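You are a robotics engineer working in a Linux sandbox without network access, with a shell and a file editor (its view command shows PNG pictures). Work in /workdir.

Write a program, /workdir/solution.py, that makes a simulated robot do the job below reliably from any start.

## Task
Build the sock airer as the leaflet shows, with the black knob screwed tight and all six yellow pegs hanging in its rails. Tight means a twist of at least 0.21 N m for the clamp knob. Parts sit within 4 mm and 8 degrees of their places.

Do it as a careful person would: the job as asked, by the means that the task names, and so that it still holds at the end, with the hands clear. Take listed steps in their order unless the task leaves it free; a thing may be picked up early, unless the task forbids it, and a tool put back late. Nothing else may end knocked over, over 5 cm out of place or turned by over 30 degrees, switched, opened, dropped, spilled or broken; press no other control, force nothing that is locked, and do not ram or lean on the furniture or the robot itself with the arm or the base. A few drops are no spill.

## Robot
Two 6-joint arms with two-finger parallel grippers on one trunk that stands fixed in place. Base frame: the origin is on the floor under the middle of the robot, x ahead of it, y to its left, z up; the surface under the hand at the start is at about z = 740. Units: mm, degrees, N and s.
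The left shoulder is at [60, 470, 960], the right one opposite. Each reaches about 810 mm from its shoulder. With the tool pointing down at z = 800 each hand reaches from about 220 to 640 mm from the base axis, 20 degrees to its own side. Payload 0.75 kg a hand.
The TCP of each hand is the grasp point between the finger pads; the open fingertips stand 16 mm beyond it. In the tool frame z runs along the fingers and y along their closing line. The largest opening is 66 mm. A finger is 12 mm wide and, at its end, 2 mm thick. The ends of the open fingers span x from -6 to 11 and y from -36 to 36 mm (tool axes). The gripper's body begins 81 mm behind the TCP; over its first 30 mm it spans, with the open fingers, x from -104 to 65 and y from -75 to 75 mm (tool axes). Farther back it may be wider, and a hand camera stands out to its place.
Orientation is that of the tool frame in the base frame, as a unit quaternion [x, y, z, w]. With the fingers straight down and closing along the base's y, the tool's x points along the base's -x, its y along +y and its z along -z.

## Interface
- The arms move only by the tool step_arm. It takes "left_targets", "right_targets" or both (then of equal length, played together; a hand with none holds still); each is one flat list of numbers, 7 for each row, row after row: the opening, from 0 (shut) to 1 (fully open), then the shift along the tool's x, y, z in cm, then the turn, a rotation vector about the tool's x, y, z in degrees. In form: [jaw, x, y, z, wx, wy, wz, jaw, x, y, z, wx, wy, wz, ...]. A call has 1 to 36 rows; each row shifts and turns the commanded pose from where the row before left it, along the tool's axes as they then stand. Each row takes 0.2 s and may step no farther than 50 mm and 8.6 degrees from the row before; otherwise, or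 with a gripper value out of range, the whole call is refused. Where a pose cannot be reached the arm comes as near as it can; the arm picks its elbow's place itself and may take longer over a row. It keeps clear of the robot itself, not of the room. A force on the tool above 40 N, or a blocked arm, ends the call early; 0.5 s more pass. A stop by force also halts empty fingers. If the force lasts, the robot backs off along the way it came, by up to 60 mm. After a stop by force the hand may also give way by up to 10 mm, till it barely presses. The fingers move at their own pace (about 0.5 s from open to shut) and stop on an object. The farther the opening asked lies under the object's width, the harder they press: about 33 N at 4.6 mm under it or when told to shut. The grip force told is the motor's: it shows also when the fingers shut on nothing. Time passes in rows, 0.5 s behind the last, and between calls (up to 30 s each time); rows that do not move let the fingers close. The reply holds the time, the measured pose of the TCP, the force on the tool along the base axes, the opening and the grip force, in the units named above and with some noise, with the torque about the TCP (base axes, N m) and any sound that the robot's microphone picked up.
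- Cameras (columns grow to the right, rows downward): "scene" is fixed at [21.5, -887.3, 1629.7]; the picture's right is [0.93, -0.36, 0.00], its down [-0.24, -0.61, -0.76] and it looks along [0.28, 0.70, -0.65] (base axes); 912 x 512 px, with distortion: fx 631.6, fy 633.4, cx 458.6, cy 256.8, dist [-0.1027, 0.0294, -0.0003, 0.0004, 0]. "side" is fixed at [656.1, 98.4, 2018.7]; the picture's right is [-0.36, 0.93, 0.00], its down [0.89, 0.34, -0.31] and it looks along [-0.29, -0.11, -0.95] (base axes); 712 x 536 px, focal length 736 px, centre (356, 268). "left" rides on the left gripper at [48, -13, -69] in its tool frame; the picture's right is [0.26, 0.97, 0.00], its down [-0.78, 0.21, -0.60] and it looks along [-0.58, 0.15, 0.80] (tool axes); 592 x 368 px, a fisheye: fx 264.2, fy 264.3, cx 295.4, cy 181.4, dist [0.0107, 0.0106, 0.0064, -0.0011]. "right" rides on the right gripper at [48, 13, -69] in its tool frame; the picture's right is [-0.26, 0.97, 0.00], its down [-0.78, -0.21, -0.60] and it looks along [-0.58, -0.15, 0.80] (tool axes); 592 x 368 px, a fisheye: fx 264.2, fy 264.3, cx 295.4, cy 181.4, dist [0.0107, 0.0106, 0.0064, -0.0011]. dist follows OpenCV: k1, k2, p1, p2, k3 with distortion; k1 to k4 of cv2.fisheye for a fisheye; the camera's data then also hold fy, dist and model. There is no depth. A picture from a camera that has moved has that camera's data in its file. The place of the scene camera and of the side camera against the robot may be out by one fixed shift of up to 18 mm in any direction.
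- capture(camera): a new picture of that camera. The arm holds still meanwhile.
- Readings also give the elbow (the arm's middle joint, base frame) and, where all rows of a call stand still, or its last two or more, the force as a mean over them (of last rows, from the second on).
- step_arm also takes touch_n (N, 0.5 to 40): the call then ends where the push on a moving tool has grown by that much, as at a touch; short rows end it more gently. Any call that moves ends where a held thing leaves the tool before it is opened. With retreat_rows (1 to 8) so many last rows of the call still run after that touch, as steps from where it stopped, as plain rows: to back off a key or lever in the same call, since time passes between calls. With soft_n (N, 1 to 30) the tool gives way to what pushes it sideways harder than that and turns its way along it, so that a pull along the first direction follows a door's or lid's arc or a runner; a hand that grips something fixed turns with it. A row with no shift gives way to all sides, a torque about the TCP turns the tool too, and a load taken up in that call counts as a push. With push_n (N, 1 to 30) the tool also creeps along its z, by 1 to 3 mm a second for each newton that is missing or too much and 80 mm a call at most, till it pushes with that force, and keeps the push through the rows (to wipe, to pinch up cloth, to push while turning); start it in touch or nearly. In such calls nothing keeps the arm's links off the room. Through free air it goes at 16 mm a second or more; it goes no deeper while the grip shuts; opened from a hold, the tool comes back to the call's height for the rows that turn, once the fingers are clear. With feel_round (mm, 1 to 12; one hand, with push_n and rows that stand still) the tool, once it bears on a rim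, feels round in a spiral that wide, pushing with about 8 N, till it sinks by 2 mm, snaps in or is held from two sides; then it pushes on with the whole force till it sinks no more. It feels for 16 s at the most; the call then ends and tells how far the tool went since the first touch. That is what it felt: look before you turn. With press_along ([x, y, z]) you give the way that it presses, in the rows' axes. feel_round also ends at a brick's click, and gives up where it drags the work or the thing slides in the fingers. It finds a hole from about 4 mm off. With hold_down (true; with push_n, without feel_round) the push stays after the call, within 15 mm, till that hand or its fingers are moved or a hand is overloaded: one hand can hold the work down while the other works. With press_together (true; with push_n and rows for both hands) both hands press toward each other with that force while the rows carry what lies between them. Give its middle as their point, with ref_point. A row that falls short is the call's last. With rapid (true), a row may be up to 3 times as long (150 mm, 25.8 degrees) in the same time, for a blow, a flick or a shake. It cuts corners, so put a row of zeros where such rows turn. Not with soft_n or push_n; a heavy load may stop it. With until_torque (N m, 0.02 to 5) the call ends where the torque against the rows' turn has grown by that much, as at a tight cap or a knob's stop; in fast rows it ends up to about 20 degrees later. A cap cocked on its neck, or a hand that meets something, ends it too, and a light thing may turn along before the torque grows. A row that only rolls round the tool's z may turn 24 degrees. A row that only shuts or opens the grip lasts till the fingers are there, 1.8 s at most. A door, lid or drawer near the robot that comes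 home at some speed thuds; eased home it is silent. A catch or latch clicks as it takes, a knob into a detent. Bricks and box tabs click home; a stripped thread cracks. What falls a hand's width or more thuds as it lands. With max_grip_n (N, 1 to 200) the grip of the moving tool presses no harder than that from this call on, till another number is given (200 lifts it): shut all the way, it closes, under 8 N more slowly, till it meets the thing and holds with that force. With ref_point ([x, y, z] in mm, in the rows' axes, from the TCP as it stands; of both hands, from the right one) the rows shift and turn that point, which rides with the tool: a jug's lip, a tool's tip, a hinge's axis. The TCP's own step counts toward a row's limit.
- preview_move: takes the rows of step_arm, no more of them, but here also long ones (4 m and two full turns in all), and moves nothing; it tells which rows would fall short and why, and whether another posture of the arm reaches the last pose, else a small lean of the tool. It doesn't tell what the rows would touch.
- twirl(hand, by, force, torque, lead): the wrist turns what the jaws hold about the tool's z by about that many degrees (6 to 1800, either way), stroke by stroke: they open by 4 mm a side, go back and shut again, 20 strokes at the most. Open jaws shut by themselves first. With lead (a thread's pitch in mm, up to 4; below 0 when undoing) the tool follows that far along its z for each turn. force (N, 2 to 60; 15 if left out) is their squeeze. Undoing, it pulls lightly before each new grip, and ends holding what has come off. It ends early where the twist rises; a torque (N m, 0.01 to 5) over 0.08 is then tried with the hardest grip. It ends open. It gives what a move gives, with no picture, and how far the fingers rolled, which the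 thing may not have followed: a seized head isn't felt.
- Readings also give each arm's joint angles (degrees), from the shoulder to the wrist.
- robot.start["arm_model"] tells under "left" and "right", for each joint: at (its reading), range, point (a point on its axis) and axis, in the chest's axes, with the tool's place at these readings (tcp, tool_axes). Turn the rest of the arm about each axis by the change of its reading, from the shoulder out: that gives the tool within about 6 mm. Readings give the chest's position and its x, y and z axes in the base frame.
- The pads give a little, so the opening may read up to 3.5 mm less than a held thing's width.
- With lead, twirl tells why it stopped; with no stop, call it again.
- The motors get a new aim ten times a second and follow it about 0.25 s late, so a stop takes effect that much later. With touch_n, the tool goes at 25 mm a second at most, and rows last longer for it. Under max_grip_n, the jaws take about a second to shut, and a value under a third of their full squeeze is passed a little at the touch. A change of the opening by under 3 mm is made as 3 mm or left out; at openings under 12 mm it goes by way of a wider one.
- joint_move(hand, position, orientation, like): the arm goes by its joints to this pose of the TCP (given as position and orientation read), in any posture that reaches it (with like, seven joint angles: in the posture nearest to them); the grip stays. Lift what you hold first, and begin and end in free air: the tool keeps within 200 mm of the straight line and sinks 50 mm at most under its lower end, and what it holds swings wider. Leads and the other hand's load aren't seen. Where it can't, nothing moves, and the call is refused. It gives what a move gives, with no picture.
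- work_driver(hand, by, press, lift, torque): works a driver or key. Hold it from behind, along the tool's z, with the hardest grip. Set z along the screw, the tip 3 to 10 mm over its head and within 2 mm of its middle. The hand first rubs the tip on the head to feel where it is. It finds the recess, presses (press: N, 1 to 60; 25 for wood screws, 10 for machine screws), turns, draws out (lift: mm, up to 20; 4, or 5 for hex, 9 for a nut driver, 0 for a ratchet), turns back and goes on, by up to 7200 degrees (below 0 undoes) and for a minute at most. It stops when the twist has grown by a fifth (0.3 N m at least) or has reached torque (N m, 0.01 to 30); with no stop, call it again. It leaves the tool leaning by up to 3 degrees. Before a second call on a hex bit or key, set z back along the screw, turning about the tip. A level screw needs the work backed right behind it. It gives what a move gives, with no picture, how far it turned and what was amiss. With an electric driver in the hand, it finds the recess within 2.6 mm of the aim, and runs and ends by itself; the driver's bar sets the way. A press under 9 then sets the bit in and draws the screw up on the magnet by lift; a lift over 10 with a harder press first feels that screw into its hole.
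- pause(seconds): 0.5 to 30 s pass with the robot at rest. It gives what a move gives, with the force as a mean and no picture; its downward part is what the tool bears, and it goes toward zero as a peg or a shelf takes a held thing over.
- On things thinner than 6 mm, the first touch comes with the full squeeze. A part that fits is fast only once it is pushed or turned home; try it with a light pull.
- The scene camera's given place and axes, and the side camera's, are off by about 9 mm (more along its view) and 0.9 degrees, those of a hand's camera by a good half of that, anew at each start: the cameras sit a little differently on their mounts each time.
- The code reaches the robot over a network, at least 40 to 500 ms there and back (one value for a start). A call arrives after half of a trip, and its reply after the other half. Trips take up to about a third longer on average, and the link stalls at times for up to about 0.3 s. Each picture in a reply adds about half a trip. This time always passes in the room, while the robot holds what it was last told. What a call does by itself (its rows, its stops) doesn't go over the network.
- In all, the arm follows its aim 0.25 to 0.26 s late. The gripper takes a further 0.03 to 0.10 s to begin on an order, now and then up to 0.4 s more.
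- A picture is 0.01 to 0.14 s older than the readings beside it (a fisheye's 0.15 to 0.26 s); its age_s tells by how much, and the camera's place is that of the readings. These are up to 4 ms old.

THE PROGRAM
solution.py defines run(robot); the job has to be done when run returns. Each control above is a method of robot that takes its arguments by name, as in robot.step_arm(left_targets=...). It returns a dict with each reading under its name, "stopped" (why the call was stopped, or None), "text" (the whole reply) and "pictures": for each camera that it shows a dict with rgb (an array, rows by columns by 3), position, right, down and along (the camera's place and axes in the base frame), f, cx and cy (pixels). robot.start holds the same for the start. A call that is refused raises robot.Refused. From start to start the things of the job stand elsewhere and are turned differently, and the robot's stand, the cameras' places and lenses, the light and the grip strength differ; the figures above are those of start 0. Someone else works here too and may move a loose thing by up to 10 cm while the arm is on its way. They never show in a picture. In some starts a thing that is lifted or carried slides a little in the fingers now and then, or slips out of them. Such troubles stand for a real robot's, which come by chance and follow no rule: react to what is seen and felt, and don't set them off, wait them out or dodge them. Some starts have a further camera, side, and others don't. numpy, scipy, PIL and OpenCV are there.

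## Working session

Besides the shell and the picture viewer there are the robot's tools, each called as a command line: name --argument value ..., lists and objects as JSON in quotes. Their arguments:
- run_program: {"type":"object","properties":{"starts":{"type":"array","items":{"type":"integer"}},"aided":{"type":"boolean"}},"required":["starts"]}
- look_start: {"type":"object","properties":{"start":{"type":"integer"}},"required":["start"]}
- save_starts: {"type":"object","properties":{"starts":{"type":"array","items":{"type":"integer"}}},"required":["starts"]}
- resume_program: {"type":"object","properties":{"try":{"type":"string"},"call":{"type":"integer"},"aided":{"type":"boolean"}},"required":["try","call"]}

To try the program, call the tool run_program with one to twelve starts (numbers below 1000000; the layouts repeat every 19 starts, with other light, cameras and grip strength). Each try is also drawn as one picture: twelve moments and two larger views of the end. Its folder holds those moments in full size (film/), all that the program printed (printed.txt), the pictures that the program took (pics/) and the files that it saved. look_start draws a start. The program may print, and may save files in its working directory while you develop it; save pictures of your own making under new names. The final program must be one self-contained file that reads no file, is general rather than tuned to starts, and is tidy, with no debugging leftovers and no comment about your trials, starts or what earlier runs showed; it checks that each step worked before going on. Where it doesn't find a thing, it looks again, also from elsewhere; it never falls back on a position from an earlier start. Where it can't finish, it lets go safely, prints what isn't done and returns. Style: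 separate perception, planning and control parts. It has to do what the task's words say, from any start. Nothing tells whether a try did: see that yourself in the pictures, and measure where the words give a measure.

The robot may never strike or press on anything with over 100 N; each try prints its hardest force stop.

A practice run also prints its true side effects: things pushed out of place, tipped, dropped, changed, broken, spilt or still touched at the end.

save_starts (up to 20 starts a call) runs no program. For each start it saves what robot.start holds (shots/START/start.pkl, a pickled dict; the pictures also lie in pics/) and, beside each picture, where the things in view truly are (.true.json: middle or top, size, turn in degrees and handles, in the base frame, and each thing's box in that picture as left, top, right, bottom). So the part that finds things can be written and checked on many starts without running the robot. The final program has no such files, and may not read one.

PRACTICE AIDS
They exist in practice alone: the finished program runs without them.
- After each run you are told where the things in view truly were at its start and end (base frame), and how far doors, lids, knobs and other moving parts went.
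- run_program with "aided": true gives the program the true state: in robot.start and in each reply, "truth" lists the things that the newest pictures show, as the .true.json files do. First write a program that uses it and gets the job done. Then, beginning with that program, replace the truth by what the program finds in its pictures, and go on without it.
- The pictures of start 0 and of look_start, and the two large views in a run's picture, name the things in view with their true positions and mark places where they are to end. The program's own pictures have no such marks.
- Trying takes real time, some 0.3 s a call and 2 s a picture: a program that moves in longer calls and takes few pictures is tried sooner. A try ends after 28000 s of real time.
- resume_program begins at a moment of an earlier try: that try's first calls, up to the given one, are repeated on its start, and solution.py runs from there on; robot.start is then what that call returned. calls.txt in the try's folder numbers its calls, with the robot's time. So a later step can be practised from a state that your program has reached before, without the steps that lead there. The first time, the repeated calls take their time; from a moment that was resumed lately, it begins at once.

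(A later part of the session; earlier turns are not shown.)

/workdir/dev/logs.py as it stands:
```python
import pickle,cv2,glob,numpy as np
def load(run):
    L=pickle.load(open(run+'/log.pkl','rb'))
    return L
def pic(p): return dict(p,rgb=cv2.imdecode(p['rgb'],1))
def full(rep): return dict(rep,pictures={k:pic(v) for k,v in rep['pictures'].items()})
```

```bash
cd /workdir; cat src/d_finding.py src/e_planning.py
```

```text
# ======================================================================================
# Perception: colours, calibration, and finding the things on the table
# ======================================================================================

COLOURS = ("other", "table", "clear", "plain", "black", "wood", "yellow", "red", "blue")
TABLE_BOUNDS = np.array([[180.0, -600.0], [780.0, 600.0]])
TABLE_DEPTH = 520.0
LEAFLET_WIDTH, LEAFLET_SLOPE = 420.0, 1.8
PLATFORM_FRONT, PLATFORM_TOP = 195.0, 836.0


def tints(view):
    """For each pixel: log ratios of red and of blue to green, and the log brightness."""
    logs = np.log(cv2.GaussianBlur(view.image, (0, 0), 0.9) + 8)
    return logs[..., 0] - logs[..., 1], logs[..., 2] - logs[..., 1], logs[..., 1]


def label_colours(views):
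    """Gives each view a picture of colour names, judged against the table's own colour."""
    grid = np.stack(np.meshgrid(np.arange(300, 580, 8.0), np.arange(-400, 400, 8.0), [TABLE_Z]), -1).reshape(-1, 3)
    for model in dict.fromkeys(view.model for view in views):
        own = [(view, tints(view), view.cells(view.project(grid))) for view in views if view.model is model]
        ground = np.concatenate([np.stack(maps, -1)[cells][~view.hidden[cells]] for view, maps, cells in own])
        table = np.percentile(ground, 35, axis=0)
        for width in (0.12, 0.08, 0.06, 0.06):
            table = np.median(ground[(np.abs(ground - table) < [width, 2.5 * width, 9]).all(1)], axis=0)
        for view, maps, _ in own:
            red, blue, light = (part - level for part, level in zip(maps, table))
            rules = {"blue": (blue > 0.25) & (blue - red > 0.4),
                     "red": (red > 0.58) & (blue > -0.4),
                     "yellow": (red > 0.07) & (blue < -0.12 - 1.15 * red),
                     "wood": red > 0.21,
                     "black": (light < -0.45) & (red + 0.4 * blue > 0.075),
                     "plain": red + 0.15 * blue > 0.075,
                     "other": (red < -0.25) | (blue < -0.3),
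                     "clear": red < -0.035}
            view.labels = np.select(list(rules.values()), [COLOURS.index(name) for name in rules],
                                    COLOURS.index("table")).astype(np.uint8)


def colour_spots(view, colour, height, least, most):
    """Rays to the middles of whole patches of one colour with a fitting area (mm2)."""
    count, labels = cv2.connectedComponents((view.labels == COLOURS.index(colour)).astype(np.uint8))
    cut = labels[cv2.dilate(view.hidden.astype(np.uint8), np.ones((3, 3), np.uint8)) > 0]
    spots = []
    for label in np.setdiff1d(np.nonzero(np.bincount(labels.ravel()) > 30)[0], np.append(cut, 0)):
        rays = view.rays(np.argwhere(labels == label)[:, ::-1])
        dips = np.maximum(-(rays @ view.camera[2, :3]), 0.2)
        area = len(rays) * ((view.camera[2, 3] - TABLE_Z - height) / dips.mean() / view.focal[0]) ** 2
        if dips.mean() > 0.5 and least < area < most:
            spots.append(unit((rays / dips[:, None] ** 4).sum(0)))
    return spots


def calibrate_roughly(views):
    """First fit of the arms' errors: red, blue and yellow spots must agree between the views."""
    marks = (("red", 12, 2500, 9000), ("blue", 7, 900, 4500), ("yellow", 38, 200, 1400))
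    spots = [(i, k, ray, TABLE_Z + mark[1]) for i, view in enumerate(views) for k, mark in enumerate(marks)
             for ray in colour_spots(view, *mark)]
    index, kind, rays, heights = (np.array(column) for column in zip(*spots))
    a, b = np.nonzero(np.triu((kind[:, None] == kind) & (index[:, None] != index)))
    models = list(dict.fromkeys(view.model for view in views))

    def differences(x):
        for model, part in zip(models, x.reshape(len(models), 9)):
            model.errors[:9] = part * ARM_SPREADS[:9]
        cameras = np.array([view.model.camera(view.joints) for view in views])[index]
        ways = (cameras[:, :3, :3] @ rays[:, :, None])[..., 0]
        places = cameras[:, :2, 3] + ways[:, :2] * ((heights - cameras[:, 2, 3]) / ways[:, 2])[:, None]
        return places[a] - places[b]

    x = np.zeros(9 * len(models))
    for spread in np.geomspace(50, 4, 16):
        misfit = differences(x)
        slopes = np.stack([(differences(x + nudge) - misfit) / 0.01 for nudge in 0.01 * np.eye(len(x))], -1)
        trust = np.where(kind[a] == 2, 0.5 * (spread < 20), 1.0)
        weights = trust * np.exp(-(misfit ** 2).sum(1) / (2 * spread ** 2)) / max(spread / 2, 4) ** 2
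        x -= np.linalg.solve(np.einsum("n,nij,nik->jk", weights, slopes, slopes) + np.eye(len(x)),
                             np.einsum("n,nij,ni->j", weights, slopes, misfit) + x)
    differences(x)
    for view in views:
        view.place()


class Votes:
    """For each cell of the space over the table, the share of views that see each colour there."""

    def __init__(self, views, step, height, ignored=()):
        self.step = step
        self.origin = np.append(TABLE_BOUNDS[0], TABLE_Z + step / 2)
        axes = [np.arange(low, high, step) for low, high in zip(self.origin, [*TABLE_BOUNDS[1], TABLE_Z + height])]
        self.points = np.stack(np.meshgrid(*axes, indexing="ij"), -1)
        points = self.points.reshape(-1, 3).astype(np.float32)
        votes = np.zeros((len(COLOURS), len(points)), np.float32)
        for view in views:
            local = carry(inverse(view.camera).astype(np.float32), points)
            cells = view.cells(view.pixels(local))
            hidden = view.hidden | view.covered_by(hull for thing in ignored for hull in thing.hulls())
            weights = ~hidden[cells] * (350 / np.maximum(length(local), 300)) ** 3
            votes[view.labels[cells], np.arange(len(points))] += weights
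        self.shares = (votes / (votes.sum(0) + 0.2)).reshape(len(COLOURS), *self.points.shape[:3])

    def share(self, *colours):
        return sum(self.shares[COLOURS.index(colour)] for colour in colours)

    def best_poses(self, kind, taken, count):
        """Resting poses whose inside shows the thing's colour and whose surroundings do not."""
        shape = SHAPES[kind]
        empty = np.minimum(self.share("table", "clear") * 2.5, 1)
        own = self.share(*{"wood": ("wood", "plain"), "plain": ("plain", "black"), "black": ("black", "plain")}
                         .get(shape.colour, (shape.colour,)))
        inside, outside = (own, -own) if shape.colour == "clear" else (own - empty, (empty - own) / 2)
        seeds = ndimage.uniform_filter(inside[:, :, 2], 3) > 0.15
        seeds = np.argwhere(seeds)
        seeds = seeds[(seeds % (2 if shape.radius > 60 else 1) == 0).all(1)]
        for thing in taken:
            seeds = seeds[thing.distance(self.points[seeds[:, 0], seeds[:, 1], 2]) > 3]
        pad = int(shape.radius / self.step) + 6
        inside, outside = (np.pad(volume, ((pad, pad), (pad, pad), (0, 0))) for volume in (inside, outside))
        strides = np.array(inside.strides) // inside.itemsize
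        rng = np.random.default_rng(0)
        body, halo = (rng.permutation(shape.cloud(max(3.5, shape.radius / 40), *bounds)) for bounds in ((-99, -2), (7, 13)))
        found = []
        for way, rest in enumerate(resting_poses(kind)):
            sweep = 360 / len(symmetries(kind)) if way == 0 else 360
            poses = turn("z", np.arange(0, sweep, np.clip(250 / shape.radius, 2, 15))) @ rest
            scores = np.zeros((len(poses), len(seeds)))
            for volume, cloud in ((inside, body), (outside, halo)):
                heights = carry(rest, cloud)[:, 2] - TABLE_Z
                cloud = cloud[(heights > 1) & (heights < self.step * volume.shape[2] - 1)][:90]
                for score, cells in zip(scores, np.round((carry(poses, cloud) - self.origin * Z) / self.step).astype(int)):
                    score += volume.ravel()[((seeds + pad) @ strides[:2])[:, None] + cells @ strides].mean(1)
            best = scores.argmax(0)
            found += [(score - 0.05 * (way > 0), way, seed, poses[k]) for score, seed, k in zip(scores.max(0), seeds, best)]
        chosen = []
        for score, way, seed, pose in sorted(found, key=lambda entry: -entry[0]):
            if len(chosen) == count or score < 0.25:
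                break
            if all(way != other or length(seed - place) * self.step > 22 for _, other, place, _ in chosen):
                chosen.append((score, way, seed, shift(*self.points[seed[0], seed[1], 0, :2]) @ pose))
        return [(score, pose) for score, _, _, pose in chosen]


def best_views(views, thing, count):
    """The views that show most of the thing."""
    seen = [EdgeSamples.of(view, thing, []).worth.sum() for view in views]
    return [views[k] for k in np.argsort(seen)[::-1][:count]]


def fit_resting(views, thing, others):
    """Fits a thing that lies on the table, tries its other ways to stand, and returns the support."""
    tries = []
    schedule = (7, 5, 4, 3, 2, 1.5, 1) if thing.kind == "cover" else (3, 2, 1.5, 1)
    for pose in look_alikes(thing):
        trial = Thing(thing.kind, pose)
        support = adjust(views, {trial: lying_freedom(trial, 5, 12)}, schedule, screens=others, view_spreads=STILL)
        tries.append((support[trial], trial.pose))
    support, thing.pose = max(tries, key=lambda entry: entry[0])
    return support


def look_alikes(thing):
    """Poses that colours alone cannot tell from the thing's own."""
    if thing.kind == "base":
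        return thing.pose @ turn("z", [0, 30, 60])
    if thing.kind == "peg" and abs(thing.pose[2, 2]) > 0.9:
        return thing.pose @ turn("z", np.arange(0, 180, 30))
    if thing.kind in ("peg", "white rail", "red rail"):
        rests = [rest for rest in resting_poses(thing.kind) if thing.kind != "peg" or abs(rest[2, 2]) < 0.9]
        axis = 2 if thing.kind == "peg" else 0
        return [shift(*thing.middle()[:2]) @ turn("z", heading(thing.pose[:3, axis]) - heading(rest[:3, axis])) @ rest
                for rest in rests]
    return [thing.pose]


def heading(direction):
    return np.degrees(np.arctan2(direction[..., 1], direction[..., 0]))


def overlaps(a, b):
    return (b.distance(carry(a.pose, a.shape.cloud(max(4.0, a.shape.radius / 20), -99, -1))) < -3).any()


def find_things(views, kinds, known):
    """Finds things of the given kinds (one for each mention) beside those already known."""
    votes = Votes(views, 4.0, 108)
    found = []
    for kind in [kind for kind in SEARCH_ORDER if kind in kinds]:
        wanted, rated = kinds.count(kind), []
        others = known + found
        candidates = votes.best_poses(kind, others, wanted + 3)
        if kind == "post":
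            candidates = [(1.2, block.pose @ shift(z=6)) for block in others if block.kind == "post block"] + candidates
        for score, pose in candidates:
            if score > min(candidates[:wanted], key=lambda entry: entry[0])[0] - 0.25:
                thing = Thing(kind, pose)
                support = fit_resting(best_views(views, thing, 6), thing, others)
                rated.append((score + 1.5 * support, thing, score, support))
        DEBUG.append((kind, [(round(r[2], 2), round(r[3], 2)) for r in rated]))
        for _, thing, _, support in sorted(rated, key=lambda entry: -entry[0]):
            rivals = [other for other in known + found if (kind, other.kind) != ("post", "post block")]
            if wanted and support > (0.15 if kind == "cover" else 0.38) and not any(overlaps(thing, other) for other in rivals):
                found.append(thing)
                wanted -= 1
    return found


DEBUG = []
SEARCH_ORDER = ("base", "hub", "disc", "red rail", "white rail", "peg block", "post block", "post", "peg", "knob", "cover")
FURNISHINGS = ["peg block", "post block", "cover"]


def calibrate(views):
    """Finds both arms' errors from the survey's pictures."""
    adjust(views, {}, (7, 6, 5, 4, 3, 2, 1, 1), calibrate=True)
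    label_colours(views)
    calibrate_roughly(views)
    marks = find_things(views, ["base", "hub", "disc", "red rail", "white rail", "peg block", "post block"], [])
    adjust(views, {thing: lying_freedom(thing, 20, 5) for thing in marks}, (4, 3, 2.5, 2, 1.5, 1, 1), calibrate=True)


class Ground:
    """The table's outline and the heights of whatever stands on it apart from the known things."""

    def __init__(self, views, known):
        votes = Votes(views, 6.0, 280, ignored=known)
        self.step, self.origin = votes.step, votes.origin[:2]
        bare = votes.share("table", "clear")
        top = cv2.morphologyEx((bare[:, :, 0] > 0.6).astype(np.uint8), cv2.MORPH_OPEN, np.ones((5, 5), np.uint8))
        self.table = cv2.fillConvexPoly(np.zeros_like(top), cv2.convexHull(cv2.findNonZero(top)), 1) > 0
        filled = bare < 0.12
        foot = filled[:, :, 1] & (votes.share(*COLOURS)[:, :, 1] > 0.6) & ndimage.binary_erosion(self.table, iterations=3, border_value=1)
        foot = ndimage.binary_dilation(ndimage.binary_opening(foot, np.ones((2, 2))))
        filled = ndimage.binary_dilation(filled, np.ones((3, 3, 1)))
        self.heights = foot * np.cumprod(filled[:, :, 1:], axis=2).sum(2) * self.step + foot * self.step
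        self.wall = self.origin[0] + self.step * np.nonzero(self.table.any(1))[0][0] + TABLE_DEPTH
        self.lean_leaflets()

    def lean_leaflets(self):
        """What is as wide as a leaflet slopes back like one, though the cameras cannot tell its depth."""
        labels, count = ndimage.label(self.heights)
        for label in range(1, count + 1):
            patch = labels == label
            if patch.any(0).sum() * self.step > LEAFLET_WIDTH / 2:
                depth = np.cumsum(np.cumsum(patch, axis=0) > 0, axis=0) * self.step
                self.heights = np.where(depth > 0, np.minimum(depth * LEAFLET_SLOPE, 280), self.heights)
        solid = self.heights[..., None] > np.arange(60) * self.step
        self.free = (ndimage.distance_transform_edt(~solid, self.step) - self.step / 2).astype(np.float32)

    def cells(self, points):
        cells = (points - [*(self.origin - self.step / 2), TABLE_Z]) / self.step
        return tuple(np.clip(cells, 0, np.array(self.free.shape) - 1).astype(int).T)

    def distance(self, points):
        """Distance of points from the table, the robot's platform, the wall and the unknown things."""
        x, _, z = points.T
        platform = np.hypot(np.maximum(x - PLATFORM_FRONT, 0), np.maximum(z - PLATFORM_TOP, 0))
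        return np.minimum(np.minimum(self.free[self.cells(points)], z - TABLE_Z + 1), np.minimum(platform, self.wall - x))


# ======================================================================================
# Planning: room for the arm, and paths
# ======================================================================================

PATH_ROOM = 16.0
TRAVEL_PER_DEGREE = np.array([9, 9, 7, 3.5, 3.5, 2.2])


def box_points(low, high, step):
    """Points on the surface of a box, at most `step` apart."""
    axes = [np.linspace(a, b, int(np.ceil((b - a) / step)) + 1) for a, b in zip(low, high)]
    grid = np.stack(np.meshgrid(*axes), -1).reshape(-1, 3)
    return grid[((grid == low) | (grid == high)).any(1)]


@functools.cache
def gripper_spheres(side, opening):
    """Centres and radii of spheres that cover a gripper, in the tool frame."""
    pieces = []
    for back in (0, 5, 10, 16, 23, 31, 41, 52, 66, 82):
        taper = min(back, 52)
        cut = box_points((-1.5 - 0.352 * taper, opening / 2 + 0.095 * back, 16 - back),
                         (9 + 0.2 * taper, opening / 2 + 2 + 0.67 * taper, 16 - back), 6 + back / 4)
        pieces += [(cut * [1, s, 1], 2 + back / 14) for s in (1, -1)]
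    camera_y = -13 if side == "left" else 13
    pieces += [(box_points((-28, -63, -113), (28, 63, -93), 22), 18),
               (box_points((-92, -18, -118), (-45, 18, -93), 22), 18),
               (box_points((42, camera_y - 10, -100), (56, camera_y + 10, -76), 22), 18),
               (np.outer([-135, -165, -200], Z), 46)]
    return np.concatenate([c for c, _ in pieces]), np.concatenate([np.full(len(c), r) for c, r in pieces])


class Obstacles:
    """Everything that the arm has to keep off."""

    def __init__(self, things, ground):
        self.things, self.ground = list(things), ground

    def plus(self, *things):
        return Obstacles([*self.things, *things], self.ground)

    def without(self, *things):
        return Obstacles([thing for thing in self.things if thing not in things], self.ground)

    def clearance(self, centres, radii):
        """For each set of spheres (... x n x 3), the least gap to an obstacle, up to PATH_ROOM."""
        points = centres.reshape(-1, 3)
        reach = np.broadcast_to(radii + PATH_ROOM, centres.shape[:-1]).ravel()
        free = np.minimum(self.ground.distance(points), reach)
        x, y, z = points.T.copy()
        for thing in self.things:
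            corners = carry(thing.pose, thing.shape.corners)
            middle, half = (corners.max(0) + corners.min(0)) / 2, np.ptp(corners, axis=0) / 2
            near = np.nonzero(z - reach < middle[2] + half[2])[0]
            near = near[np.abs(y[near] - middle[1]) < half[1] + reach[near]]
            near = near[np.abs(x[near] - middle[0]) < half[0] + reach[near]]
            free[near] = np.minimum(free[near], thing.distance(points[near]))
        return (free.reshape(centres.shape[:-1]) - radii).min(-1)


class Body:
    """Spheres that cover an arm's forearm, its gripper and the thing that it holds."""

    def __init__(self, model, opening, load=None):
        self.model = model
        self.centres, self.radii = gripper_spheres(model.side, round(opening))
        if load is not None:
            points = carry(load.pose, load.shape.edges[::2, 0])
            self.centres = np.concatenate([self.centres, points])
            self.radii = np.append(self.radii, np.full(len(points), 2.0))

    def spheres(self, joints):
        elbow, _, tool = self.model.frames(joints)
        forearm = carry(elbow, np.outer(np.linspace(60, FOREARM, 7), X))
        return np.concatenate([carry(tool, self.centres), forearm], -2), np.append(self.radii, np.full(7, 42.0))

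    def clearance(self, obstacles, joints):
        return obstacles.clearance(*self.spheres(joints))


def travel(a, b):
    """Roughly how far the gripper moves between two sets of joint angles."""
    return length((b - a) * TRAVEL_PER_DEGREE)


def plan_path(body, obstacles, start, goal):
    """Joint angles at the corners of a clear path, or None. Near its ends it may be tighter."""
    ends = np.array([start, goal])
    end_room = body.clearance(obstacles, ends)
    end_spheres = body.spheres(ends)[0][:, :-7:10]

    def are_clear(joints, room):
        centres, radii = body.spheres(joints)
        away = length(centres[:, None, :-7:10] - end_spheres).mean(-1)
        needed = np.minimum((end_room - 1.5 + away * room / 60).min(-1), room - 0.5)
        return obstacles.clearance(centres, radii) >= needed

    @functools.cache
    def is_joined(a, b, room):
        steps = np.linspace(nodes[a], nodes[b], int(travel(nodes[a], nodes[b]) / 9) + 2)
        return are_clear(steps[2::5], room).all() and are_clear(steps, room).all()

    def search(room):
        queue, reached = [(0.0, 0.0, [0])], set()
        for _ in range(1500):
            if not queue:
                break
            _, so_far, route = heapq.heappop(queue)
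            node = route[-1]
            if node in reached or (node and not is_joined(route[-2], node, room)):
                continue
            if node == 1:
                return nodes[route]
            reached.add(node)
            costs = so_far + travel(nodes[node], nodes) + 40
            for other, outlook in enumerate(costs + 1.3 * travel(nodes, goal)):
                if other not in reached:
                    heapq.heappush(queue, (outlook, costs[other], route + [other]))
        return None

    if end_room[1] < end_room[0]:
        path = plan_path(body, obstacles, goal, start)
        return None if path is None else path[::-1]
    rng, tools = np.random.default_rng(0), body.model.tool(ends)
    rises = [body.model.joints(shift(z=[30, 70, 130]) @ tool) for tool in tools]
    folds = [end + np.outer([4, 10, 20], fold) for end in ends for fold in ([0, -1, 0, 0, 0, 0], [0, -1.5, 1.2, 0, 0, 0])]
    nodes, fresh = ends, np.concatenate(rises + folds)
    for room, spread in ((PATH_ROOM, 8), (PATH_ROOM, 16), (PATH_ROOM, 28), (11, 12), (11, 20), (7, 12), (7, 30), (7, 20)):
        fresh = fresh[joint_margin(fresh) > 0]
        nodes = np.concatenate([nodes, fresh[are_clear(fresh, room)]])
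        path = search(room)
        if path is not None:
            return path
        along = np.clip(rng.uniform(-0.3, 1.3, (30, 1)), 0, 1)
        between = start + (goal - start) * along + spread * (rng.normal(size=(30, 6)) * [0.6, 0.6, 1, 1, 1, 1.5] - [0, 0.6, 0, 0, 0, 0])
        beside = [body.model.joints(shift(*(5 * spread * (rng.normal(size=(15, 3)) + 0.7 * Z)).T) @ tool) for tool in tools]
        fresh = np.concatenate([between, *beside])
    return None


def straight_path(model, start, goal, step=10.0):
    """Joint angles along the straight way between two poses of the tool."""
    twist = to_twist(inverse(start) @ goal)
    count = int(max(length(twist[:3]), 4 * length(twist[3:])) / step) + 1
    return model.joints(np.array([start @ from_twist(twist * k / count) for k in range(1, count + 1)]))
```

```bash
cd /workdir; cat src/f_grasps.py src/g_control.py src/h_skills.py
```

```text
# ======================================================================================
# Planning: grasps, and ways to bring a thing to its place
# ======================================================================================

Grasp = collections.namedtuple("Grasp", "pose width opening")
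Transfer = collections.namedtuple("Transfer", "cost side grasp goal")

PAD = np.array([3.8, 0.0, 11.0])
BACK_OFF = 45.0
SQUARE, ROUND = np.arange(0, 360, 90), np.arange(0, 360, 15)

# For each kind: the points where the pads may go, the closing directions, and the width there.
GRIPS = {
    "base": ([(0, 0, 36)], SQUARE, 32),
    "post": ([(0, 0, 135), (0, 0, 100), (0, 0, 65)], SQUARE, 18),
    "hub": ([(0, 0, 8)], SQUARE, 54),
    "white rail": ([(x, 0, 9) for x in (28, -28, 40, -40)], (0, 180), 25),
    "red rail": ([(x, 0, 9) for x in (28, -28, 40, -40)], (0, 180), 25),
    "disc": ([(0, 0, 7.5)], ROUND, 49.5),
    "knob": ([(0, 0, 13)], ROUND, 31),
    "peg": ([(0, 0, 58)], SQUARE, 19),
}
# How far a part is lifted out of its seat, and how far above it the part is brought.
RISE = {"base": 20, "post": 48, "hub": 64, "white rail": 52, "red rail": 52, "disc": 34, "knob": 22, "peg": 62}


@functools.cache
def grasps_of(kind):
    """Tool poses in the thing's frame, and how much each is disliked."""
    points, yaws, _ = GRIPS[kind]
    poses, costs = [], []
    for (rank, point), yaw, tilt in itertools.product(enumerate(points), yaws, np.arange(-135, 136, 7.5)):
        pad = PAD * Z if (kind, tilt) == ("knob", 0) else PAD
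        pose = shift(*point) @ turn("z", yaw) @ POINTING_DOWN @ turn("y", tilt) @ shift(*-pad)
        lowest = carry(pose, np.array(finger_section(16, 0, 0, 0)))[:, 2].min()
        poses.append(shift(z=max(0, 2.5 - lowest)) @ pose)
        costs.append((tilt / 25) ** 2 + 0.6 * (tilt > 0) + 0.4 * (rank // 2 if "rail" in kind else rank))
    return np.array(poses), np.array(costs)


def make_grasp(kind, index):
    width = GRIPS[kind][2]
    return Grasp(grasps_of(kind)[0][index], width, min(width + 13, 66))


def handling_costs(model, thing, obstacles, rise, allowed=True):
    """For each grasp, the cost of taking or leaving the thing where it is; inf where impossible."""
    tools = thing.pose @ grasps_of(thing.kind)[0]
    costs = np.full(len(tools), np.inf)
    index = np.nonzero(allowed & (joint_margin(model.joints(tools)) > 1))[0]
    tools = tools[index]
    stations = [tools] + [shift(z=rise * k) @ tools for k in (0.3, 0.6, 1)] + [tools @ shift(z=-BACK_OFF * k) for k in (0.4, 1)]
    joints = model.joints(np.array(stations))
    margin = joint_margin(joints).min(0)
    able = (margin > 1) & (np.abs(joints - joints[0]).max((0, 2)) < 40)
    if able.any():
        body = Body(model, make_grasp(thing.kind, 0).opening)
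        room = body.clearance(obstacles.plus(thing), joints[:, able])
        lowest = room.min(0)
        stretch = (np.maximum(75 - joints[:, able, 2].min(0), 0) / 14) ** 2
        costs[index[able]] = np.where(lowest > 0, stretch + 8 / (margin[able] + 3) + 2 / (lowest + 1) + 8 / (np.abs(room[[3, 5]].min(0)) + 2), np.inf)
    return costs


def best_transfer(models, thing, goals, obstacles, rise, allowed=True):
    """The best arm, grasp and goal pose to move the thing in one go; None if there is no way."""
    others, best = obstacles.without(thing), None
    for side, model in models.items():
        taking = handling_costs(model, thing, others, RISE[thing.kind] if thing.kind == "post" else 30, allowed) + grasps_of(thing.kind)[1]
        for goal in goals if np.isfinite(taking).any() else ():
            costs = taking + handling_costs(model, Thing(thing.kind, goal), others, rise, np.isfinite(taking))
            if costs.min() < (best.cost if best else np.inf):
                best = Transfer(costs.min(), side, make_grasp(thing.kind, costs.argmin()), goal)
    return best


# ======================================================================================
# Control: one arm
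# ======================================================================================

class Trouble(Exception):
    """A step did not go as planned."""


class Arm:
    """Sends an arm its rows, keeps track of the commanded pose and makes up for the joints' lag."""

    def __init__(self, robot, side):
        self.robot, self.side, self.model = robot, side, ArmModel(side)
        self.jaw = 1.0
        self.load = None
        self.drift = np.eye(4)
        self.lag_found = np.zeros((2, 6))
        self.rising = np.full(6, 0.5)
        self.read(robot.start)
        self.camera_mount = inverse(self.reading) @ camera_pose(robot.start["pictures"][side])
        self.take_over(self.joints)

    def read(self, reply):
        """Takes the readings from a reply; the tool's pose refines the rounded joint angles."""
        self.reading = pose_of(Rotation.from_quat(reply[self.side + "_orientation"]).as_matrix(), reply[self.side + "_position"])
        angles = np.delete(reply[self.side + "_joint angles"], 2) * (MIRROR if self.side == "left" else 1)
        here, *moved = link_frames(SHOULDERS[self.side], angles + np.eye(7, 6, -1) * 0.03)[2]
        misfit, *slopes = to_twist(inverse(here) @ np.array([self.reading, *moved])) / np.repeat([0.15, 0.08], 3)
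        slopes = np.array(slopes)
        self.joints = angles + 0.03 * np.linalg.solve(slopes @ slopes.T + np.eye(6), slopes @ misfit)
        self.opening = reply[self.side + "_width"]
        self.force = np.array(reply[self.side + "_ft_force"])
        self.torque = np.array(reply[self.side + "_torque"])
        return reply

    def tool(self):
        """Where the tool is, with the drift from the model that the last picture showed."""
        return self.drift @ self.model.tool(self.joints)

    def take_over(self, command):
        """Sets the commanded pose anew, so that the rows to come start from a known one."""
        pose = link_frames(SHOULDERS[self.side], command)[2]
        self.read(self.robot.joint_move(hand=self.side, position=pose[:3, 3].tolist(),
                                        orientation=Rotation.from_matrix(pose[:3, :3]).as_quat().tolist()))
        self.command = command

    def lags(self, joints, rising):
        """How far each joint's command must lead it; `rising` is 1 as its angle rises, 0 as it falls."""
        reach = length(link_frames(np.zeros(3), joints)[1][:2, 3])
        down, up = self.lag_found + [[-0.15, 0.1 - 0.0056 * reach, -0.7, -0.2, -0.4, -0.2],
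                                     [0.15, 0.7 - 0.0021 * reach, 0.3, 0.2, 0.15, 0.2]]
        return down + (up - down) * rising

    def play(self, commands, **options):
        """Plays joint commands, one for each row. Returns why they were stopped, or None."""
        for first in range(0, len(commands), 36):
            chunk = np.array([self.command, *commands[first:first + 36]])
            poses = link_frames(SHOULDERS[self.side], chunk)[2]
            steps = to_twist(inverse(poses[:-1]) @ poses[1:]) * [0.1, 0.1, 0.1, 1, 1, 1]
            rows = np.insert(steps, 0, self.jaw, axis=1).round(6).ravel().tolist()
            reply = self.read(self.robot.step_arm(**{self.side + "_targets": rows}, **options))
            self.command = chunk[-1]
            if reply["stopped"] or "push_n" in options:
                self.take_over(self.joints + self.lags(self.joints, 0.5))
                return reply["stopped"]
        return None

    def follow(self, path, pace=35.0, learn=True, **options):
        """Moves through the joint angles of a path, by at most `pace` mm a row, easing in at its end."""
        corners = np.array([self.joints, *path])
        if joint_margin(corners[1:]).min() < -6:
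            raise Trouble("a pose is out of reach")
        passed = np.append(0, np.cumsum(travel(corners[:-1], corners[1:]) + 1e-6))
        marks, step = [passed[-1]], min(pace, 3.0)
        while marks[0] > step:
            marks.insert(0, marks[0] - step)
            step = min(pace, 1.8 * step)
        marks = np.union1d(marks, passed[1:]) if len(path) < 6 else np.array(marks)
        wanted = np.stack([np.interp(marks, passed, column) for column in corners.T], 1)
        commands, turned = [self.command], self.joints.copy()
        for joints in wanted:
            moved = np.abs(joints - turned) > 0.04
            self.rising = np.where(moved, joints > turned, self.rising)
            turned = np.where(moved, joints, turned)
            commands += small_steps(commands[-1], joints + self.lags(joints, self.rising))
        stopped = self.play(commands[1:], **options)
        if learn and not stopped:
            self.lag_found += 0.8 * np.clip(corners[-1] - self.joints, -0.8, 0.8) * [self.rising == 0, self.rising == 1]
        return stopped

    def glide(self, *goals, pace=8.0, **options):
        """Moves the tool along straight lines through the poses."""
        poses = inverse(self.drift) @ np.array([self.tool(), *goals])
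        return self.follow(np.concatenate([straight_path(self.model, a, b) for a, b in zip(poses, poses[1:])]), pace, **options)

    def approach(self, start, goal):
        """Comes to the goal by way of `start`, with every joint taking a run-up from one side.

        The same approach falls short in the same way, so a second one is more exact than the first.
        """
        first, last = self.model.joints(inverse(self.drift) @ np.array([start, goal]))
        run_up = np.where(first - last > -0.2, 1, -1) * np.maximum(np.abs(first - last), 0.6)
        return self.follow([last + run_up, last], 8.0)

    def nudge(self, point, *places):
        """Brings a point of the tool (in its frame) through nearby places, without lifting it.

        Only the waist, the shoulder and the wrist's pitch move. No joint with much friction has to
        turn back, and a part that meets a rim is pressed on it without being pushed aside.
        """
        used, path = np.eye(6)[[0, 4, 1]], [self.joints]
        for place in places:
            here, *moved = carry(self.drift @ self.model.tool(path[-1] + [0 * used[0], *used]), point[None])[:, 0]
            slopes = (np.array(moved) - here).T
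            change = np.linalg.solve(slopes.T @ slopes + 0.1 * np.eye(3), slopes.T @ (place - here))
            if change[2] < 0:
                change = np.append(np.linalg.lstsq(slopes[:2, :2], (place - here)[:2], rcond=0.05)[0], 0)
            path.append(path[-1] + change @ used)
        self.rising[[2, 3, 5]] = 0.5
        return self.follow(path[1:], 3.0, learn=False)

    def roll(self, angle, pace, **options):
        """Turns the last joint alone to an angle, by `pace` degrees a row."""
        goal = np.append(self.command[:5], angle)
        return self.play(np.linspace(self.command, goal, int(abs(angle - self.command[5]) / pace) + 2)[1:], **options)

    def set_opening(self, opening, **options):
        self.jaw = float(np.clip(opening / 66, 0, 1))
        self.play([self.command] * 2, **options)

    def look(self):
        picture = self.robot.capture(camera=self.side)["pictures"][self.side]
        joints = solve_joints(SHOULDERS[self.side], camera_pose(picture) @ inverse(self.camera_mount))
        return View(picture, self.model, joints, self.opening)


def camera_pose(picture):
    axes = np.array([picture["right"], picture["down"], picture["along"]]).T
    return pose_of(Rotation.from_matrix(axes).as_matrix(), picture["position"])


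def small_steps(start, goal):
    """Joint commands from one to another, close enough together for single rows."""
    distance, angle = gap(*link_frames(np.zeros(3), np.array([start, goal]))[2])
    return list(np.linspace(start, goal, int(max(distance / 42, angle / 7.5)) + 2)[1:])


# ======================================================================================
# Control: taking things, putting them down and seating them
# ======================================================================================

class World:
    """What is known of the table: its ground, and the things that are not in a hand."""

    def __init__(self, things, ground):
        self.things, self.ground = things, ground
        self.tower = []

    def obstacles(self):
        return Obstacles(self.things, self.ground)

    def find(self, kind):
        return next(thing for thing in self.things if thing.kind == kind)


def travel_to(arm, world, joints):
    arm.drift = np.eye(4)
    if joint_margin(joints) < -3:
        raise Trouble("a pose is out of reach")
    path = plan_path(Body(arm.model, arm.opening, arm.load), world.obstacles(), arm.joints, joints)
    if path is None:
        raise Trouble("no clear path")
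    stopped = arm.follow(path[1:], 22 if arm.load else 36, learn=False)
    if stopped:
        raise Trouble(stopped)


def close_in(arm, goal, tolerance=1.0, tries=3):
    for _ in range(tries):
        stopped = arm.glide(goal)
        TRACE("close_in", (arm.tool() - goal)[:3, 3], gap(arm.tool(), goal)[1])
        if stopped:
            raise Trouble(stopped)
        if gap(arm.tool(), goal)[0] < tolerance:
            return


def pick(arm, world, thing, grasp):
    arm.jaw = grasp.opening / 66
    travel_to(arm, world, arm.model.joints(thing.pose @ grasp.pose @ shift(z=-BACK_OFF)))
    close_in(arm, thing.pose @ grasp.pose @ shift(z=-BACK_OFF + 15), 9)
    view, before = arm.look(), thing.pose
    support = adjust([view], {thing: freedom(thing, shift(*thing.middle()), [4, 4, 0.5, 0.2, 0.2, 8])}, (6, 4, 3, 2, 1.5, 1, 1),
                     screens=world.things, view_spreads=STILL)[thing]
    TRACE("pick look", thing.kind, support, to_twist(inverse(before) @ thing.pose), view=view, things=world.things)
    close_in(arm, thing.pose @ grasp.pose @ shift(z=-8), 2)
    close_in(arm, thing.pose @ grasp.pose, 9)
    offset = to_twist(inverse(arm.tool()) @ thing.pose @ grasp.pose)
    arm.set_opening(0)
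    TRACE("gripped", arm.opening, offset, arm.force)
    world.things.remove(thing)
    arm.load = Thing(thing.kind, from_twist(offset * [1, 0, 1, 0, 1, 0]) @ inverse(grasp.pose))
    stopped = arm.glide(shift(z=RISE[thing.kind] if thing.kind == "post" else 30) @ arm.tool(), learn=False)
    TRACE("lifted", stopped, arm.opening, arm.force)


def see_load(arm, view):
    """Fits the held thing in a picture, hides it there and returns the support."""
    held = Thing(arm.load.kind, view.tool @ arm.load.pose)
    slack = freedom(held, view.tool @ shift(*PAD), [1.5, 0.5, 1.5, 0.7, 3, 1])
    support = adjust([view], {held: slack}, (4, 3, 2, 1.5, 1, 1), view_spreads=STILL)[held]
    before, arm.load.pose = arm.load.pose, inverse(view.tool) @ held.pose
    TRACE("load", support, to_twist(inverse(shift(*PAD)) @ arm.load.pose @ inverse(before) @ shift(*PAD)), view=view, things=[held])
    view.hidden |= view.covered_by(held.hulls())
    return support


def let_go(arm, world, grasp):
    thing = Thing(arm.load.kind, arm.tool() @ arm.load.pose)
    arm.set_opening(grasp.opening)
    arm.load = None
    world.things.append(thing)
    arm.glide(arm.tool() @ shift(z=-BACK_OFF), pace=12, learn=False)
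    return thing


def put_down(arm, world, goal, grasp):
    travel_to(arm, world, arm.model.joints(shift(z=30) @ goal @ inverse(arm.load.pose)))
    see_load(arm, arm.look())
    tool = goal @ inverse(arm.load.pose)
    close_in(arm, shift(z=8) @ tool, 2)
    close_in(arm, shift(z=-1.5) @ tool, 9)
    thing = let_go(arm, world, grasp)
    thing.pose = goal
    view = arm.look()
    support = adjust([view], {thing: freedom(thing, shift(*thing.middle()), [4, 4, 0.5, 0.2, 0.2, 8])}, (6, 4, 3, 2, 1.5, 1, 1),
                     screens=world.things, view_spreads=STILL)[thing]
    TRACE("put down", thing.kind, support, to_twist(inverse(goal) @ thing.pose), view=view, things=world.things)
    return thing


CLOSE_SPREADS = np.array([1.5, 1.5, 1.2, 0.25, 0.25, 0.25])


def watch_tower(arm, world, schedule=(4, 3, 2, 1.5, 1, 1)):
    """Takes a picture, and fits to it the held part, the camera, and the parts built so far.

    Each of those may turn about the post, and the post rocks a little in its socket.
    """
    view = arm.look()
    if arm.load:
        see_load(arm, view)
    base, *upper = world.tower
    socket = base.pose @ shift(z=(POST_SEAT + SOCKET_TOP) / 2)
    before = [part.pose for part in world.tower]
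    support = adjust([view], {part: freedom(part, part.pose, [0, 0, 0, 0, 0, 1]) for part in world.tower}, schedule,
                     {part: freedom(part, socket, [0, 0, 0, 0.7, 0.7, 1.5]) for part in upper}, world.things, CLOSE_SPREADS)
    arm.drift = view.tool @ inverse(arm.model.tool(view.joints))
    TRACE("watch", to_twist(inverse(arm.model.tool(view.joints)) @ view.tool)[:3], "lean", upper[0].pose[:2, 2] * 57.3 if upper else 0, *[f"| {t.kind} {support[t]:.2f} {heading(t.pose[:3, 0]):.1f}" for t in world.tower],
          view=view, things=world.tower + ([Thing(arm.load.kind, view.tool @ arm.load.pose)] if arm.load else []))
    return view, support


# How far above its seat a part first meets its counterpart, and how much it leans while it finds the hole.
ENTRY = {"post": 34, "hub": 52, "white rail": 40, "red rail": 31, "disc": 22, "knob": 12, "peg": 50}
LEAN = {"post": 5.5, "peg": 7.0}


class Seat:
    """A place for a part, fixed to the thing that takes it."""

    def __init__(self, anchor, pose):
        self.anchor, self.relative = anchor, inverse(anchor.pose) @ pose

    def pose(self, lift=0.0):
        return self.anchor.pose @ self.relative @ shift(z=lift)


def miss(arm, pose):
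    """Twist from a pose to that of the held part."""
    return to_twist(inverse(pose) @ arm.tool() @ arm.load.pose)


def hold_at(arm, pose):
    return pose @ inverse(arm.load.pose)


def hover(arm, world, place, tolerance):
    """Brings the held part to `place(6)`, just over the point of first touch."""
    for look in (True, True, False, False):
        arm.approach(hold_at(arm, place(18)), hold_at(arm, place(6)))
        TRACE("approached", miss(arm, place(6)))
        if look:
            watch_tower(arm, world)
            TRACE("hover", miss(arm, place(6)))
        if length(miss(arm, place(6))[:2]) < tolerance:
            break


def sink(arm, pose):
    """Lowers the hand straight down, by as much as the held part is above a pose."""
    arm.glide(shift(z=-miss(arm, pose)[2]) @ arm.tool(), pace=4, learn=False)
    TRACE("sunk", miss(arm, pose), arm.force)


def start_on_stud(arm, world, seat, attempt):
    entry = ENTRY[arm.load.kind]
    hover(arm, world, lambda height: seat.pose(entry + height), 0.9)
    sink(arm, seat.pose(entry - 6))


def start_in_hole(arm, world, seat, attempt):
    """Dips one corner of the leaning part into the hole, and slides it into the hole's corner."""
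    entry, lean = ENTRY[arm.load.kind], LEAN[arm.load.kind]
    outward = unit(seat.pose()[:3, 3] - SHOULDERS[arm.side]) @ seat.pose()[:3, :3]
    corners = [(way, from_twist(np.append(0 * Z, unit(np.cross(Z, way)) * lean))) for way in (X + Y, X - Y, -X - Y, Y - X)]
    margins = np.array([joint_margin(arm.model.joints(hold_at(arm, seat.pose([entry - 8, entry + 20]) @ leaning))).min()
                        for _, leaning in corners])
    ranking = np.argsort(-np.minimum(margins, 10) - [4 * way @ outward for way, _ in corners])[:np.clip((margins > 0).sum(), 1, 2)]
    corner, leaning = corners[ranking[attempt % len(ranking)]]

    def place(across, height):
        return seat.pose(entry + height) @ shift(*corner * across)

    hover(arm, world, lambda height: place(-2.2, height) @ leaning, 1.2)
    sink(arm, place(-2.2, -3))
    TRACE("corner", corner, miss(arm, place(0, 0)))
    for across in (1.5, 3, 4.5, 6):
        if miss(arm, place(0, 0))[2] < -2.5 - (2.5 if arm.load.kind == "peg" else 0):
            break
        arm.nudge(arm.load.pose[:3, 3], place(across, -5 - (2 if arm.load.kind == "peg" else 0))[:3, 3])
        TRACE("slid", across, miss(arm, place(0, 0)), arm.force)
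```

```bash
cd /workdir; cat dev/rec.py dev/exB.py dev/ex19.py dev/ex20.py dev/lib.py; ls dev runs | tr '\n' ' '
```

```text
# ---- dev only: recorder -------------------------------------------------------------
import pickle as _pk, time as _tm, traceback as _tb, os as _os, sys as _sys, io as _io
np.set_printoptions(suppress=True, linewidth=200, precision=2)
cv2.setNumThreads(1)
class Recorder:
    now = None
    def __init__(s, robot, first=0):
        s._r = robot; s.start = robot.start; s.Refused = robot.Refused; s.calls = first; s.time = robot.start.get("time")
        s.log = [("start", {}, s._strip(robot.start))]; s.trace = open("trace.txt", "w", buffering=1); s.shots = 0; Recorder.now = s
    def _strip(s, rep):
        out = dict(rep)
        out["pictures"] = {k: dict(v, rgb=cv2.imencode(".png", v["rgb"], [cv2.IMWRITE_PNG_COMPRESSION, 1])[1]) for k, v in rep.get("pictures", {}).items()}
        return out
    def note(s, tag, **kw): s.log.append(("note", dict(kw, tag=tag), None))
    def __getattr__(s, name):
        if name.startswith("__"): raise AttributeError(name)
        def call(**kw):
            s.calls += 1
            try: rep = getattr(s._r, name)(**kw)
            except s.Refused as e:
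                s.log.append((name, kw, str(e))); TRACE("REFUSED", name, str(e)); raise
            s.time = rep.get("time", s.time)
            extra = [l for l in rep["text"].split("\n") if not l.startswith(("time", "left", "right", "chest"))]
            if extra and name != "capture": TRACE("says", name, extra)
            s.log.append((name, kw, s._strip(rep))); return rep
        return call
    def save(s): _pk.dump(s.log, open("log.pkl", "wb"))
def _draw(v, things, sc=2, gamma=.8):
    im = cv2.resize((255 * (v.image[..., ::-1] / 255) ** gamma).astype(np.uint8), None, fx=sc, fy=sc, interpolation=cv2.INTER_CUBIC)
    for t in things:
        s = EdgeSamples.of(v, t, things)
        if len(s.points) < 2: continue
        s.match(1)
        for p, o, w in zip(s.pixels, s.offsets, s.weights): cv2.circle(im, tuple(np.round(((p + .5) * sc - .5) * 16).astype(int)), int(7 * sc), (255, 0, 255) if w > 0 and abs(o) < .9 else (255, 255, 0), -1, cv2.LINE_AA, 4)
    return im[::-1, ::-1].copy()
def TRACE(*a, view=None, things=()):
    r = Recorder.now
    if r is None: return
    tag = ""
    if view is not None:
        r.shots += 1; tag = " [v%03d]" % r.shots; cv2.imwrite("v%03d.jpg" % r.shots, _draw(view, list(things)), [cv2.IMWRITE_JPEG_QUALITY, 88])
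        r.note("view", n=r.shots, call=r.calls, camera=view.camera.copy(), tool=view.tool.copy(), joints=view.joints, opening=view.opening, side=view.model.side, errors=view.model.errors.copy(), things=[(t.kind, t.pose.copy()) for t in things])
    print("%4d %6.1f" % (r.calls, r.time), *("%.2f" % x if isinstance(x, float) else x for x in a), tag, file=r.trace)
class _P(_pk.Pickler):
    def persistent_id(s, o):
        if isinstance(o, Recorder): return "robot"
        if isinstance(o, Shape): return "shape:" + next(k for k, v in SHAPES.items() if v is o)
        if isinstance(o, type) and globals().get(o.__name__) is o: return "class:" + o.__name__
class _U(_pk.Unpickler):
    def persistent_load(s, p): return Recorder.now if p == "robot" else SHAPES[p[6:]] if p.startswith("shape:") else globals()[p[6:]]
    def find_class(s, m, n): return globals()[n] if m == "__main__" else super().find_class(m, n)
def CHECK(state):
    r = Recorder.now; _P(open("cp%d.pkl" % r.calls, "wb")).dump(state); TRACE("checkpoint", r.calls)
def RESTORE(path): return _U(open(path, "rb")).load()
PARK=np.array([5,-25,110,0,90,0.]);MIR={'left':np.ones(6),'right':MIRROR}
def fetch(arms,world,thing,goals,rise):
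    t=best_transfer({h:a.model for h,a in arms.items()},thing,goals,world.obstacles(),rise)
    TRACE('transfer',thing.kind,t.cost,t.side,angle_between((thing.pose@t.grasp.pose)[:3,2],-Z),t.grasp.pose[:3,3])
    for h,a in arms.items():
        if h!=t.side and travel(a.joints,PARK*MIR[h])>60: travel_to(a,world,PARK*MIR[h])
    pick(arms[t.side],world,thing,t.grasp);return arms[t.side],t
def part(a): return a.tool()@a.load.pose
def tools(a,*poses): return [p@inverse(a.load.pose) for p in poses]
def off(a,ref): return to_twist(inverse(ref)@part(a))
def fetch(arms,world,thing,goals,rise,allowed=True):
    t=best_transfer({h:a.model for h,a in arms.items()},thing,goals,world.obstacles(),rise,allowed)
    TRACE('transfer',thing.kind,t.cost,t.side,angle_between((thing.pose@t.grasp.pose)[:3,2],-Z),t.grasp.pose[:3,3])
    for h,a in arms.items():
        if h!=t.side and travel(a.joints,PARK*MIR[h])>60: travel_to(a,world,PARK*MIR[h])
    pick(arms[t.side],world,thing,t.grasp);return arms[t.side],t
def insert(a,world,seat,t,reps=1,tries=4):
    kind=a.load.kind;e=ENTRY[kind]
    for b in (32,20,10,0) if kind not in LEAN else (0,):
        T=hold_at(a,seat.pose(e+18));T=shift(*T[:3,1 if 'rail' in kind else 0]*[-b,-b,0])@T
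        if joint_margin(a.model.joints(T))>1: break
    TRACE('offset',b,a.model.joints(T));travel_to(a,world,a.model.joints(T));watch_tower(a,world,(7,5,4,3,2,1.5,1,1))
    for rep in range(reps):
        for k in range(tries):
            (start_in_hole if kind in LEAN else start_on_stud)(a,world,seat,k+rep)
            watch_tower(a,world,(7,5,4,3,2,1.5,1,1));TRACE('seen',miss(a,seat.pose(e)))
            if miss(a,seat.pose(e))[2]<-3 or kind=='knob': break
            a.glide(shift(z=14)@a.tool(),learn=False)
        else: raise Trouble('not in')
        TRACE('RESULT',kind,k)
        if rep<reps-1: a.glide(shift(z=20)@a.tool(),learn=False)
    if kind=='knob':
        for k in range(4):
            rep=a.read(a.robot.twirl(hand=a.side,by=1500,force=15,torque=.28,lead=1.25));TRACE('twirl',rep['stopped'],a.joints,a.opening,a.force,miss(a,seat.pose()))
            if rep['stopped']: break
        a.take_over(a.joints+a.lags(a.joints,.5))
    else:
        a.glide(hold_at(a,seat.pose(e-10)),hold_at(a,seat.pose(-2)),pace=4,learn=False);TRACE('down',miss(a,seat.pose()),a.force)
        watch_tower(a,world);TRACE('down seen',miss(a,seat.pose()),a.force)
    p=let_go(a,world,t.grasp);p.pose=seat.pose()
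    if kind!='peg': world.tower.append(p)
    watch_tower(a,world,(7,5,4,3,2,1.5,1,1));return p
def tower(arms,world,kinds,reps):
    post=world.tower[1]
    for kind,z in (('hub',150),('white rail',162),('red rail',162),('disc',180),('knob',190)):
        if kind not in kinds: continue
        thing=world.find(kind)
        goals=post.pose@shift(z=z)@turn('z',[0,90,180,270] if kind not in('disc','knob') else np.arange(0,360,45))
        if kind=='red rail': goals=world.tower[-1].pose@turn('z',[90,270])
        a,t=fetch(arms,world,thing,goals,RISE[kind],grasps_of('knob')[1]==0 if kind=='knob' else True)
        insert(a,world,Seat(post,t.goal),t,1 if kind=='knob' else reps)
        CHECK((arms,world))
def run(robot):
    r=Recorder(robot,356)
    try:
        print([t for t in robot.start.get('truth',[]) if 'knob' in t['name']])
        arms,world=RESTORE('/workdir/runs/022_start2/cp356.pkl');knob=world.tower[-1];post=world.tower[1]
        knob.pose=post.pose@shift(z=190);models={h:a.model for h,a in arms.items()}
        holes=[(rail,x) for rail in world.tower[3:5] for x in PEG_HOLES[rail.kind]];pegs=[t for t in world.things if t.kind=='peg']
        while holes:
            opts=[]
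            for p in pegs:
                for rail,x in holes:
                    t=best_transfer(models,p,rail.pose@shift(x,0,-32)@symmetries('peg'),world.obstacles(),RISE['peg'])
                    if t: opts.append((t.cost,p,rail,x))
            TRACE('options',len(opts),[(round(o[0],1),o[3]) for o in opts])
            _,p,rail,x=min(opts,key=lambda o:o[0]);pegs.remove(p);holes.remove((rail,x));TRACE('hole',x)
            a,t=fetch(arms,world,p,rail.pose@shift(x,0,-32)@symmetries('peg'),RISE['peg'])
            insert(a,world,Seat(rail,t.goal),t,2,5)
            CHECK((arms,world,holes,pegs))
    finally: r.save()
import sys,glob,pickle,time,json
sys.path[:0]=['/workdir/dev','/workdir']
exec(compile(''.join(open(f).read() for f in sorted(glob.glob('/workdir/src/*.py'))),'/workdir/all.py','exec'))
open('/workdir/all.py','w').write(''.join(open(f).read() for f in sorted(glob.glob('/workdir/src/*.py'))))
from logs import load,full,pic
from mont import mont
np.set_printoptions(suppress=True,linewidth=220,precision=2)
cv2.setNumThreads(1)
KIND={'airer base':'base','airer post':'post','square hub':'hub','white rail':'white rail','red rail':'red rail','sock peg':'peg','round clamp disc':'disc','clamp knob':'knob','peg block':'peg block','post block':'post block','roller cover':'cover'}
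def tcp(rep,h): return pose_of(Rotation.from_quat(rep[h+'_orientation']).as_matrix(),rep[h+'_position'])
def campose(p): return pose_of(Rotation.from_matrix(np.c_[p['right'],p['down'],p['along']]).as_matrix(),p['position'])
def survey_views(run,use_cam=True):
    L=load(run);models={h:ArmModel(h) for h in SIDES};views=[];st=L[0][2];truth={}
    rm={h:inverse(tcp(st,h))@campose(st['pictures'][h]) for h in SIDES}
    for n,k,r in L:
        if isinstance(r,dict):
            for t in r.get('truth',[]): truth.setdefault((t['name'],round(t['centre'][0]/8),round(t['centre'][1]/8)),t)
        if n in('step_arm','start'): last=r
        if n=='capture':
            h=k['camera'];p=pic(r['pictures'][h]);T=campose(p)@inverse(rm[h]) if use_cam else tcp(last,h)
            views.append(View(p,models[h],solve_joints(SHOULDERS[h],T),last[h+'_width']))
    return models,views,list(truth.values())
def truth_things(truth):
    return [Thing(KIND[t['name']],shift(*t['centre'][:2],t['foot_top_z'][0])@turn('z',t['yaw'])) for t in truth if t['name'] in KIND and t['tilt']<5]
def draw(v,things,sc=2,gamma=.8,match=False):
    im=cv2.resize((255*(v.image[...,::-1]/255)**gamma).astype(np.uint8),None,fx=sc,fy=sc,interpolation=cv2.INTER_CUBIC)
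    for t in things:
        s=EdgeSamples.of(v,t,things)
        if len(s.points)<2: continue
        s.match(1)
        for p,o,w in zip(s.pixels,s.offsets,s.weights): cv2.circle(im,tuple(np.round(((p+.5)*sc-.5)*16).astype(int)),int(6*sc),(255,0,255) if w>0 and abs(o)<.9 or not match else (255,255,0),-1,cv2.LINE_AA,4)
    return im[::-1,::-1].copy()
def calibrated(run):
    models,views,truth=survey_views(run);e,c,th=pickle.load(open('/workdir/dev/cal7.pkl','rb'))[run]
    for h in SIDES: models[h].errors=e[h].copy()
    for v,cc in zip(views,c): v.place(cc);v.mask_fingers()
    return models,views,[Thing(k,p) for k,p in th],truth
def compare(things,truth):
    tt=[t for t in truth if t['name'] in KIND];A=[];B=[]
    for t in things:
        if t.kind in('base','hub','disc','red rail','white rail','post block'):
            c=[x for x in tt if KIND[x['name']]==t.kind]
            if c: A.append(t.middle()[:2]);B.append(c[0]['centre'][:2])
    A=np.array(A);B=np.array(B);a=A-A.mean(0);b=B-B.mean(0);th=np.degrees(np.arctan2((a[:,0]*b[:,1]-a[:,1]*b[:,0]).sum(),(a*b).sum()))
    G=shift(*B.mean(0))@turn('z',th)@shift(*-A.mean(0));out=[]
    for t in things:
        c=[x for x in tt if KIND[x['name']]==t.kind];m=carry(G,t.middle()[None])[0]
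        if not c: continue
        x=min(c,key=lambda x:length(m[:2]-x['centre'][:2]));p=360/len(symmetries(t.kind));dy=(heading((G@t.pose)[:3,0])-x['yaw']+p/2)%p-p/2
        e=length(m[:2]-x['centre'][:2])
        if e>2.5 or (p>20 and abs(dy)>7) or (t.pose[2,2]<.9)!=(x['tilt']>20): out.append(f"{t.kind} {e:.1f}mm {dy:.0f}deg up{t.pose[2,2]:.1f}/{x['tilt']}")
    return f'n={len(things)} gauge {B.mean(0)-A.mean(0)} {th:.1f}',out
def topview(g,things):
    im=np.zeros(g.heights.shape+(3,),np.uint8);im[g.table]=(0,80,0);hm=cv2.applyColorMap(np.clip(g.heights*.9,0,255).astype(np.uint8),cv2.COLORMAP_JET);im[g.heights>0]=hm[g.heights>0]
    im=cv2.resize(im,None,fx=3,fy=3,interpolation=cv2.INTER_NEAREST)
    for t in things:
        for h in t.hulls(): cv2.polylines(im,[cv2.convexHull((((h[:,:2]-g.origin)/g.step+.5)*3)[:,::-1].astype(np.int32))],True,(255,255,255))
    return im[::-1,::-1].copy()
dev: bundle0.py cal2.pkl cal7.pkl col.pkl ex10.py ex12.py ex13.py ex14.py ex15.py ex16.py ex17.py ex18.py ex19.py ex2.py ex20.py ex3.py ex4.py ex6.py ex8.py ex9.py exA.py exB.py exlib.py fing0.py fing1.py fing2.py fit0.py kin0.py lib.py logs.py rec.py show.py survey_pick.py t1.py t10.py t11.py t12.py t13.py t14.py t15.py t16.py t17.py t2.py t3.py t4.py t5.py t6.py t7.py t8.py t9.py vis0.py  runs: 002_start0 003_start9 004_start10 004_start2 005_start10 007_start1007 007_start11 007_start123456 007_start2 007_start3 007_start39 007_start4 007_start5 007_start6 007_start7 007_start8 007_start9 008_start2 009_start2 010_start2 011_start2 012_start2 013_start2 014_start2 015_start2 016_start2 017_start2 018_start2 019_start2 020_start2 021_start2 022_start2 023_start2 
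```

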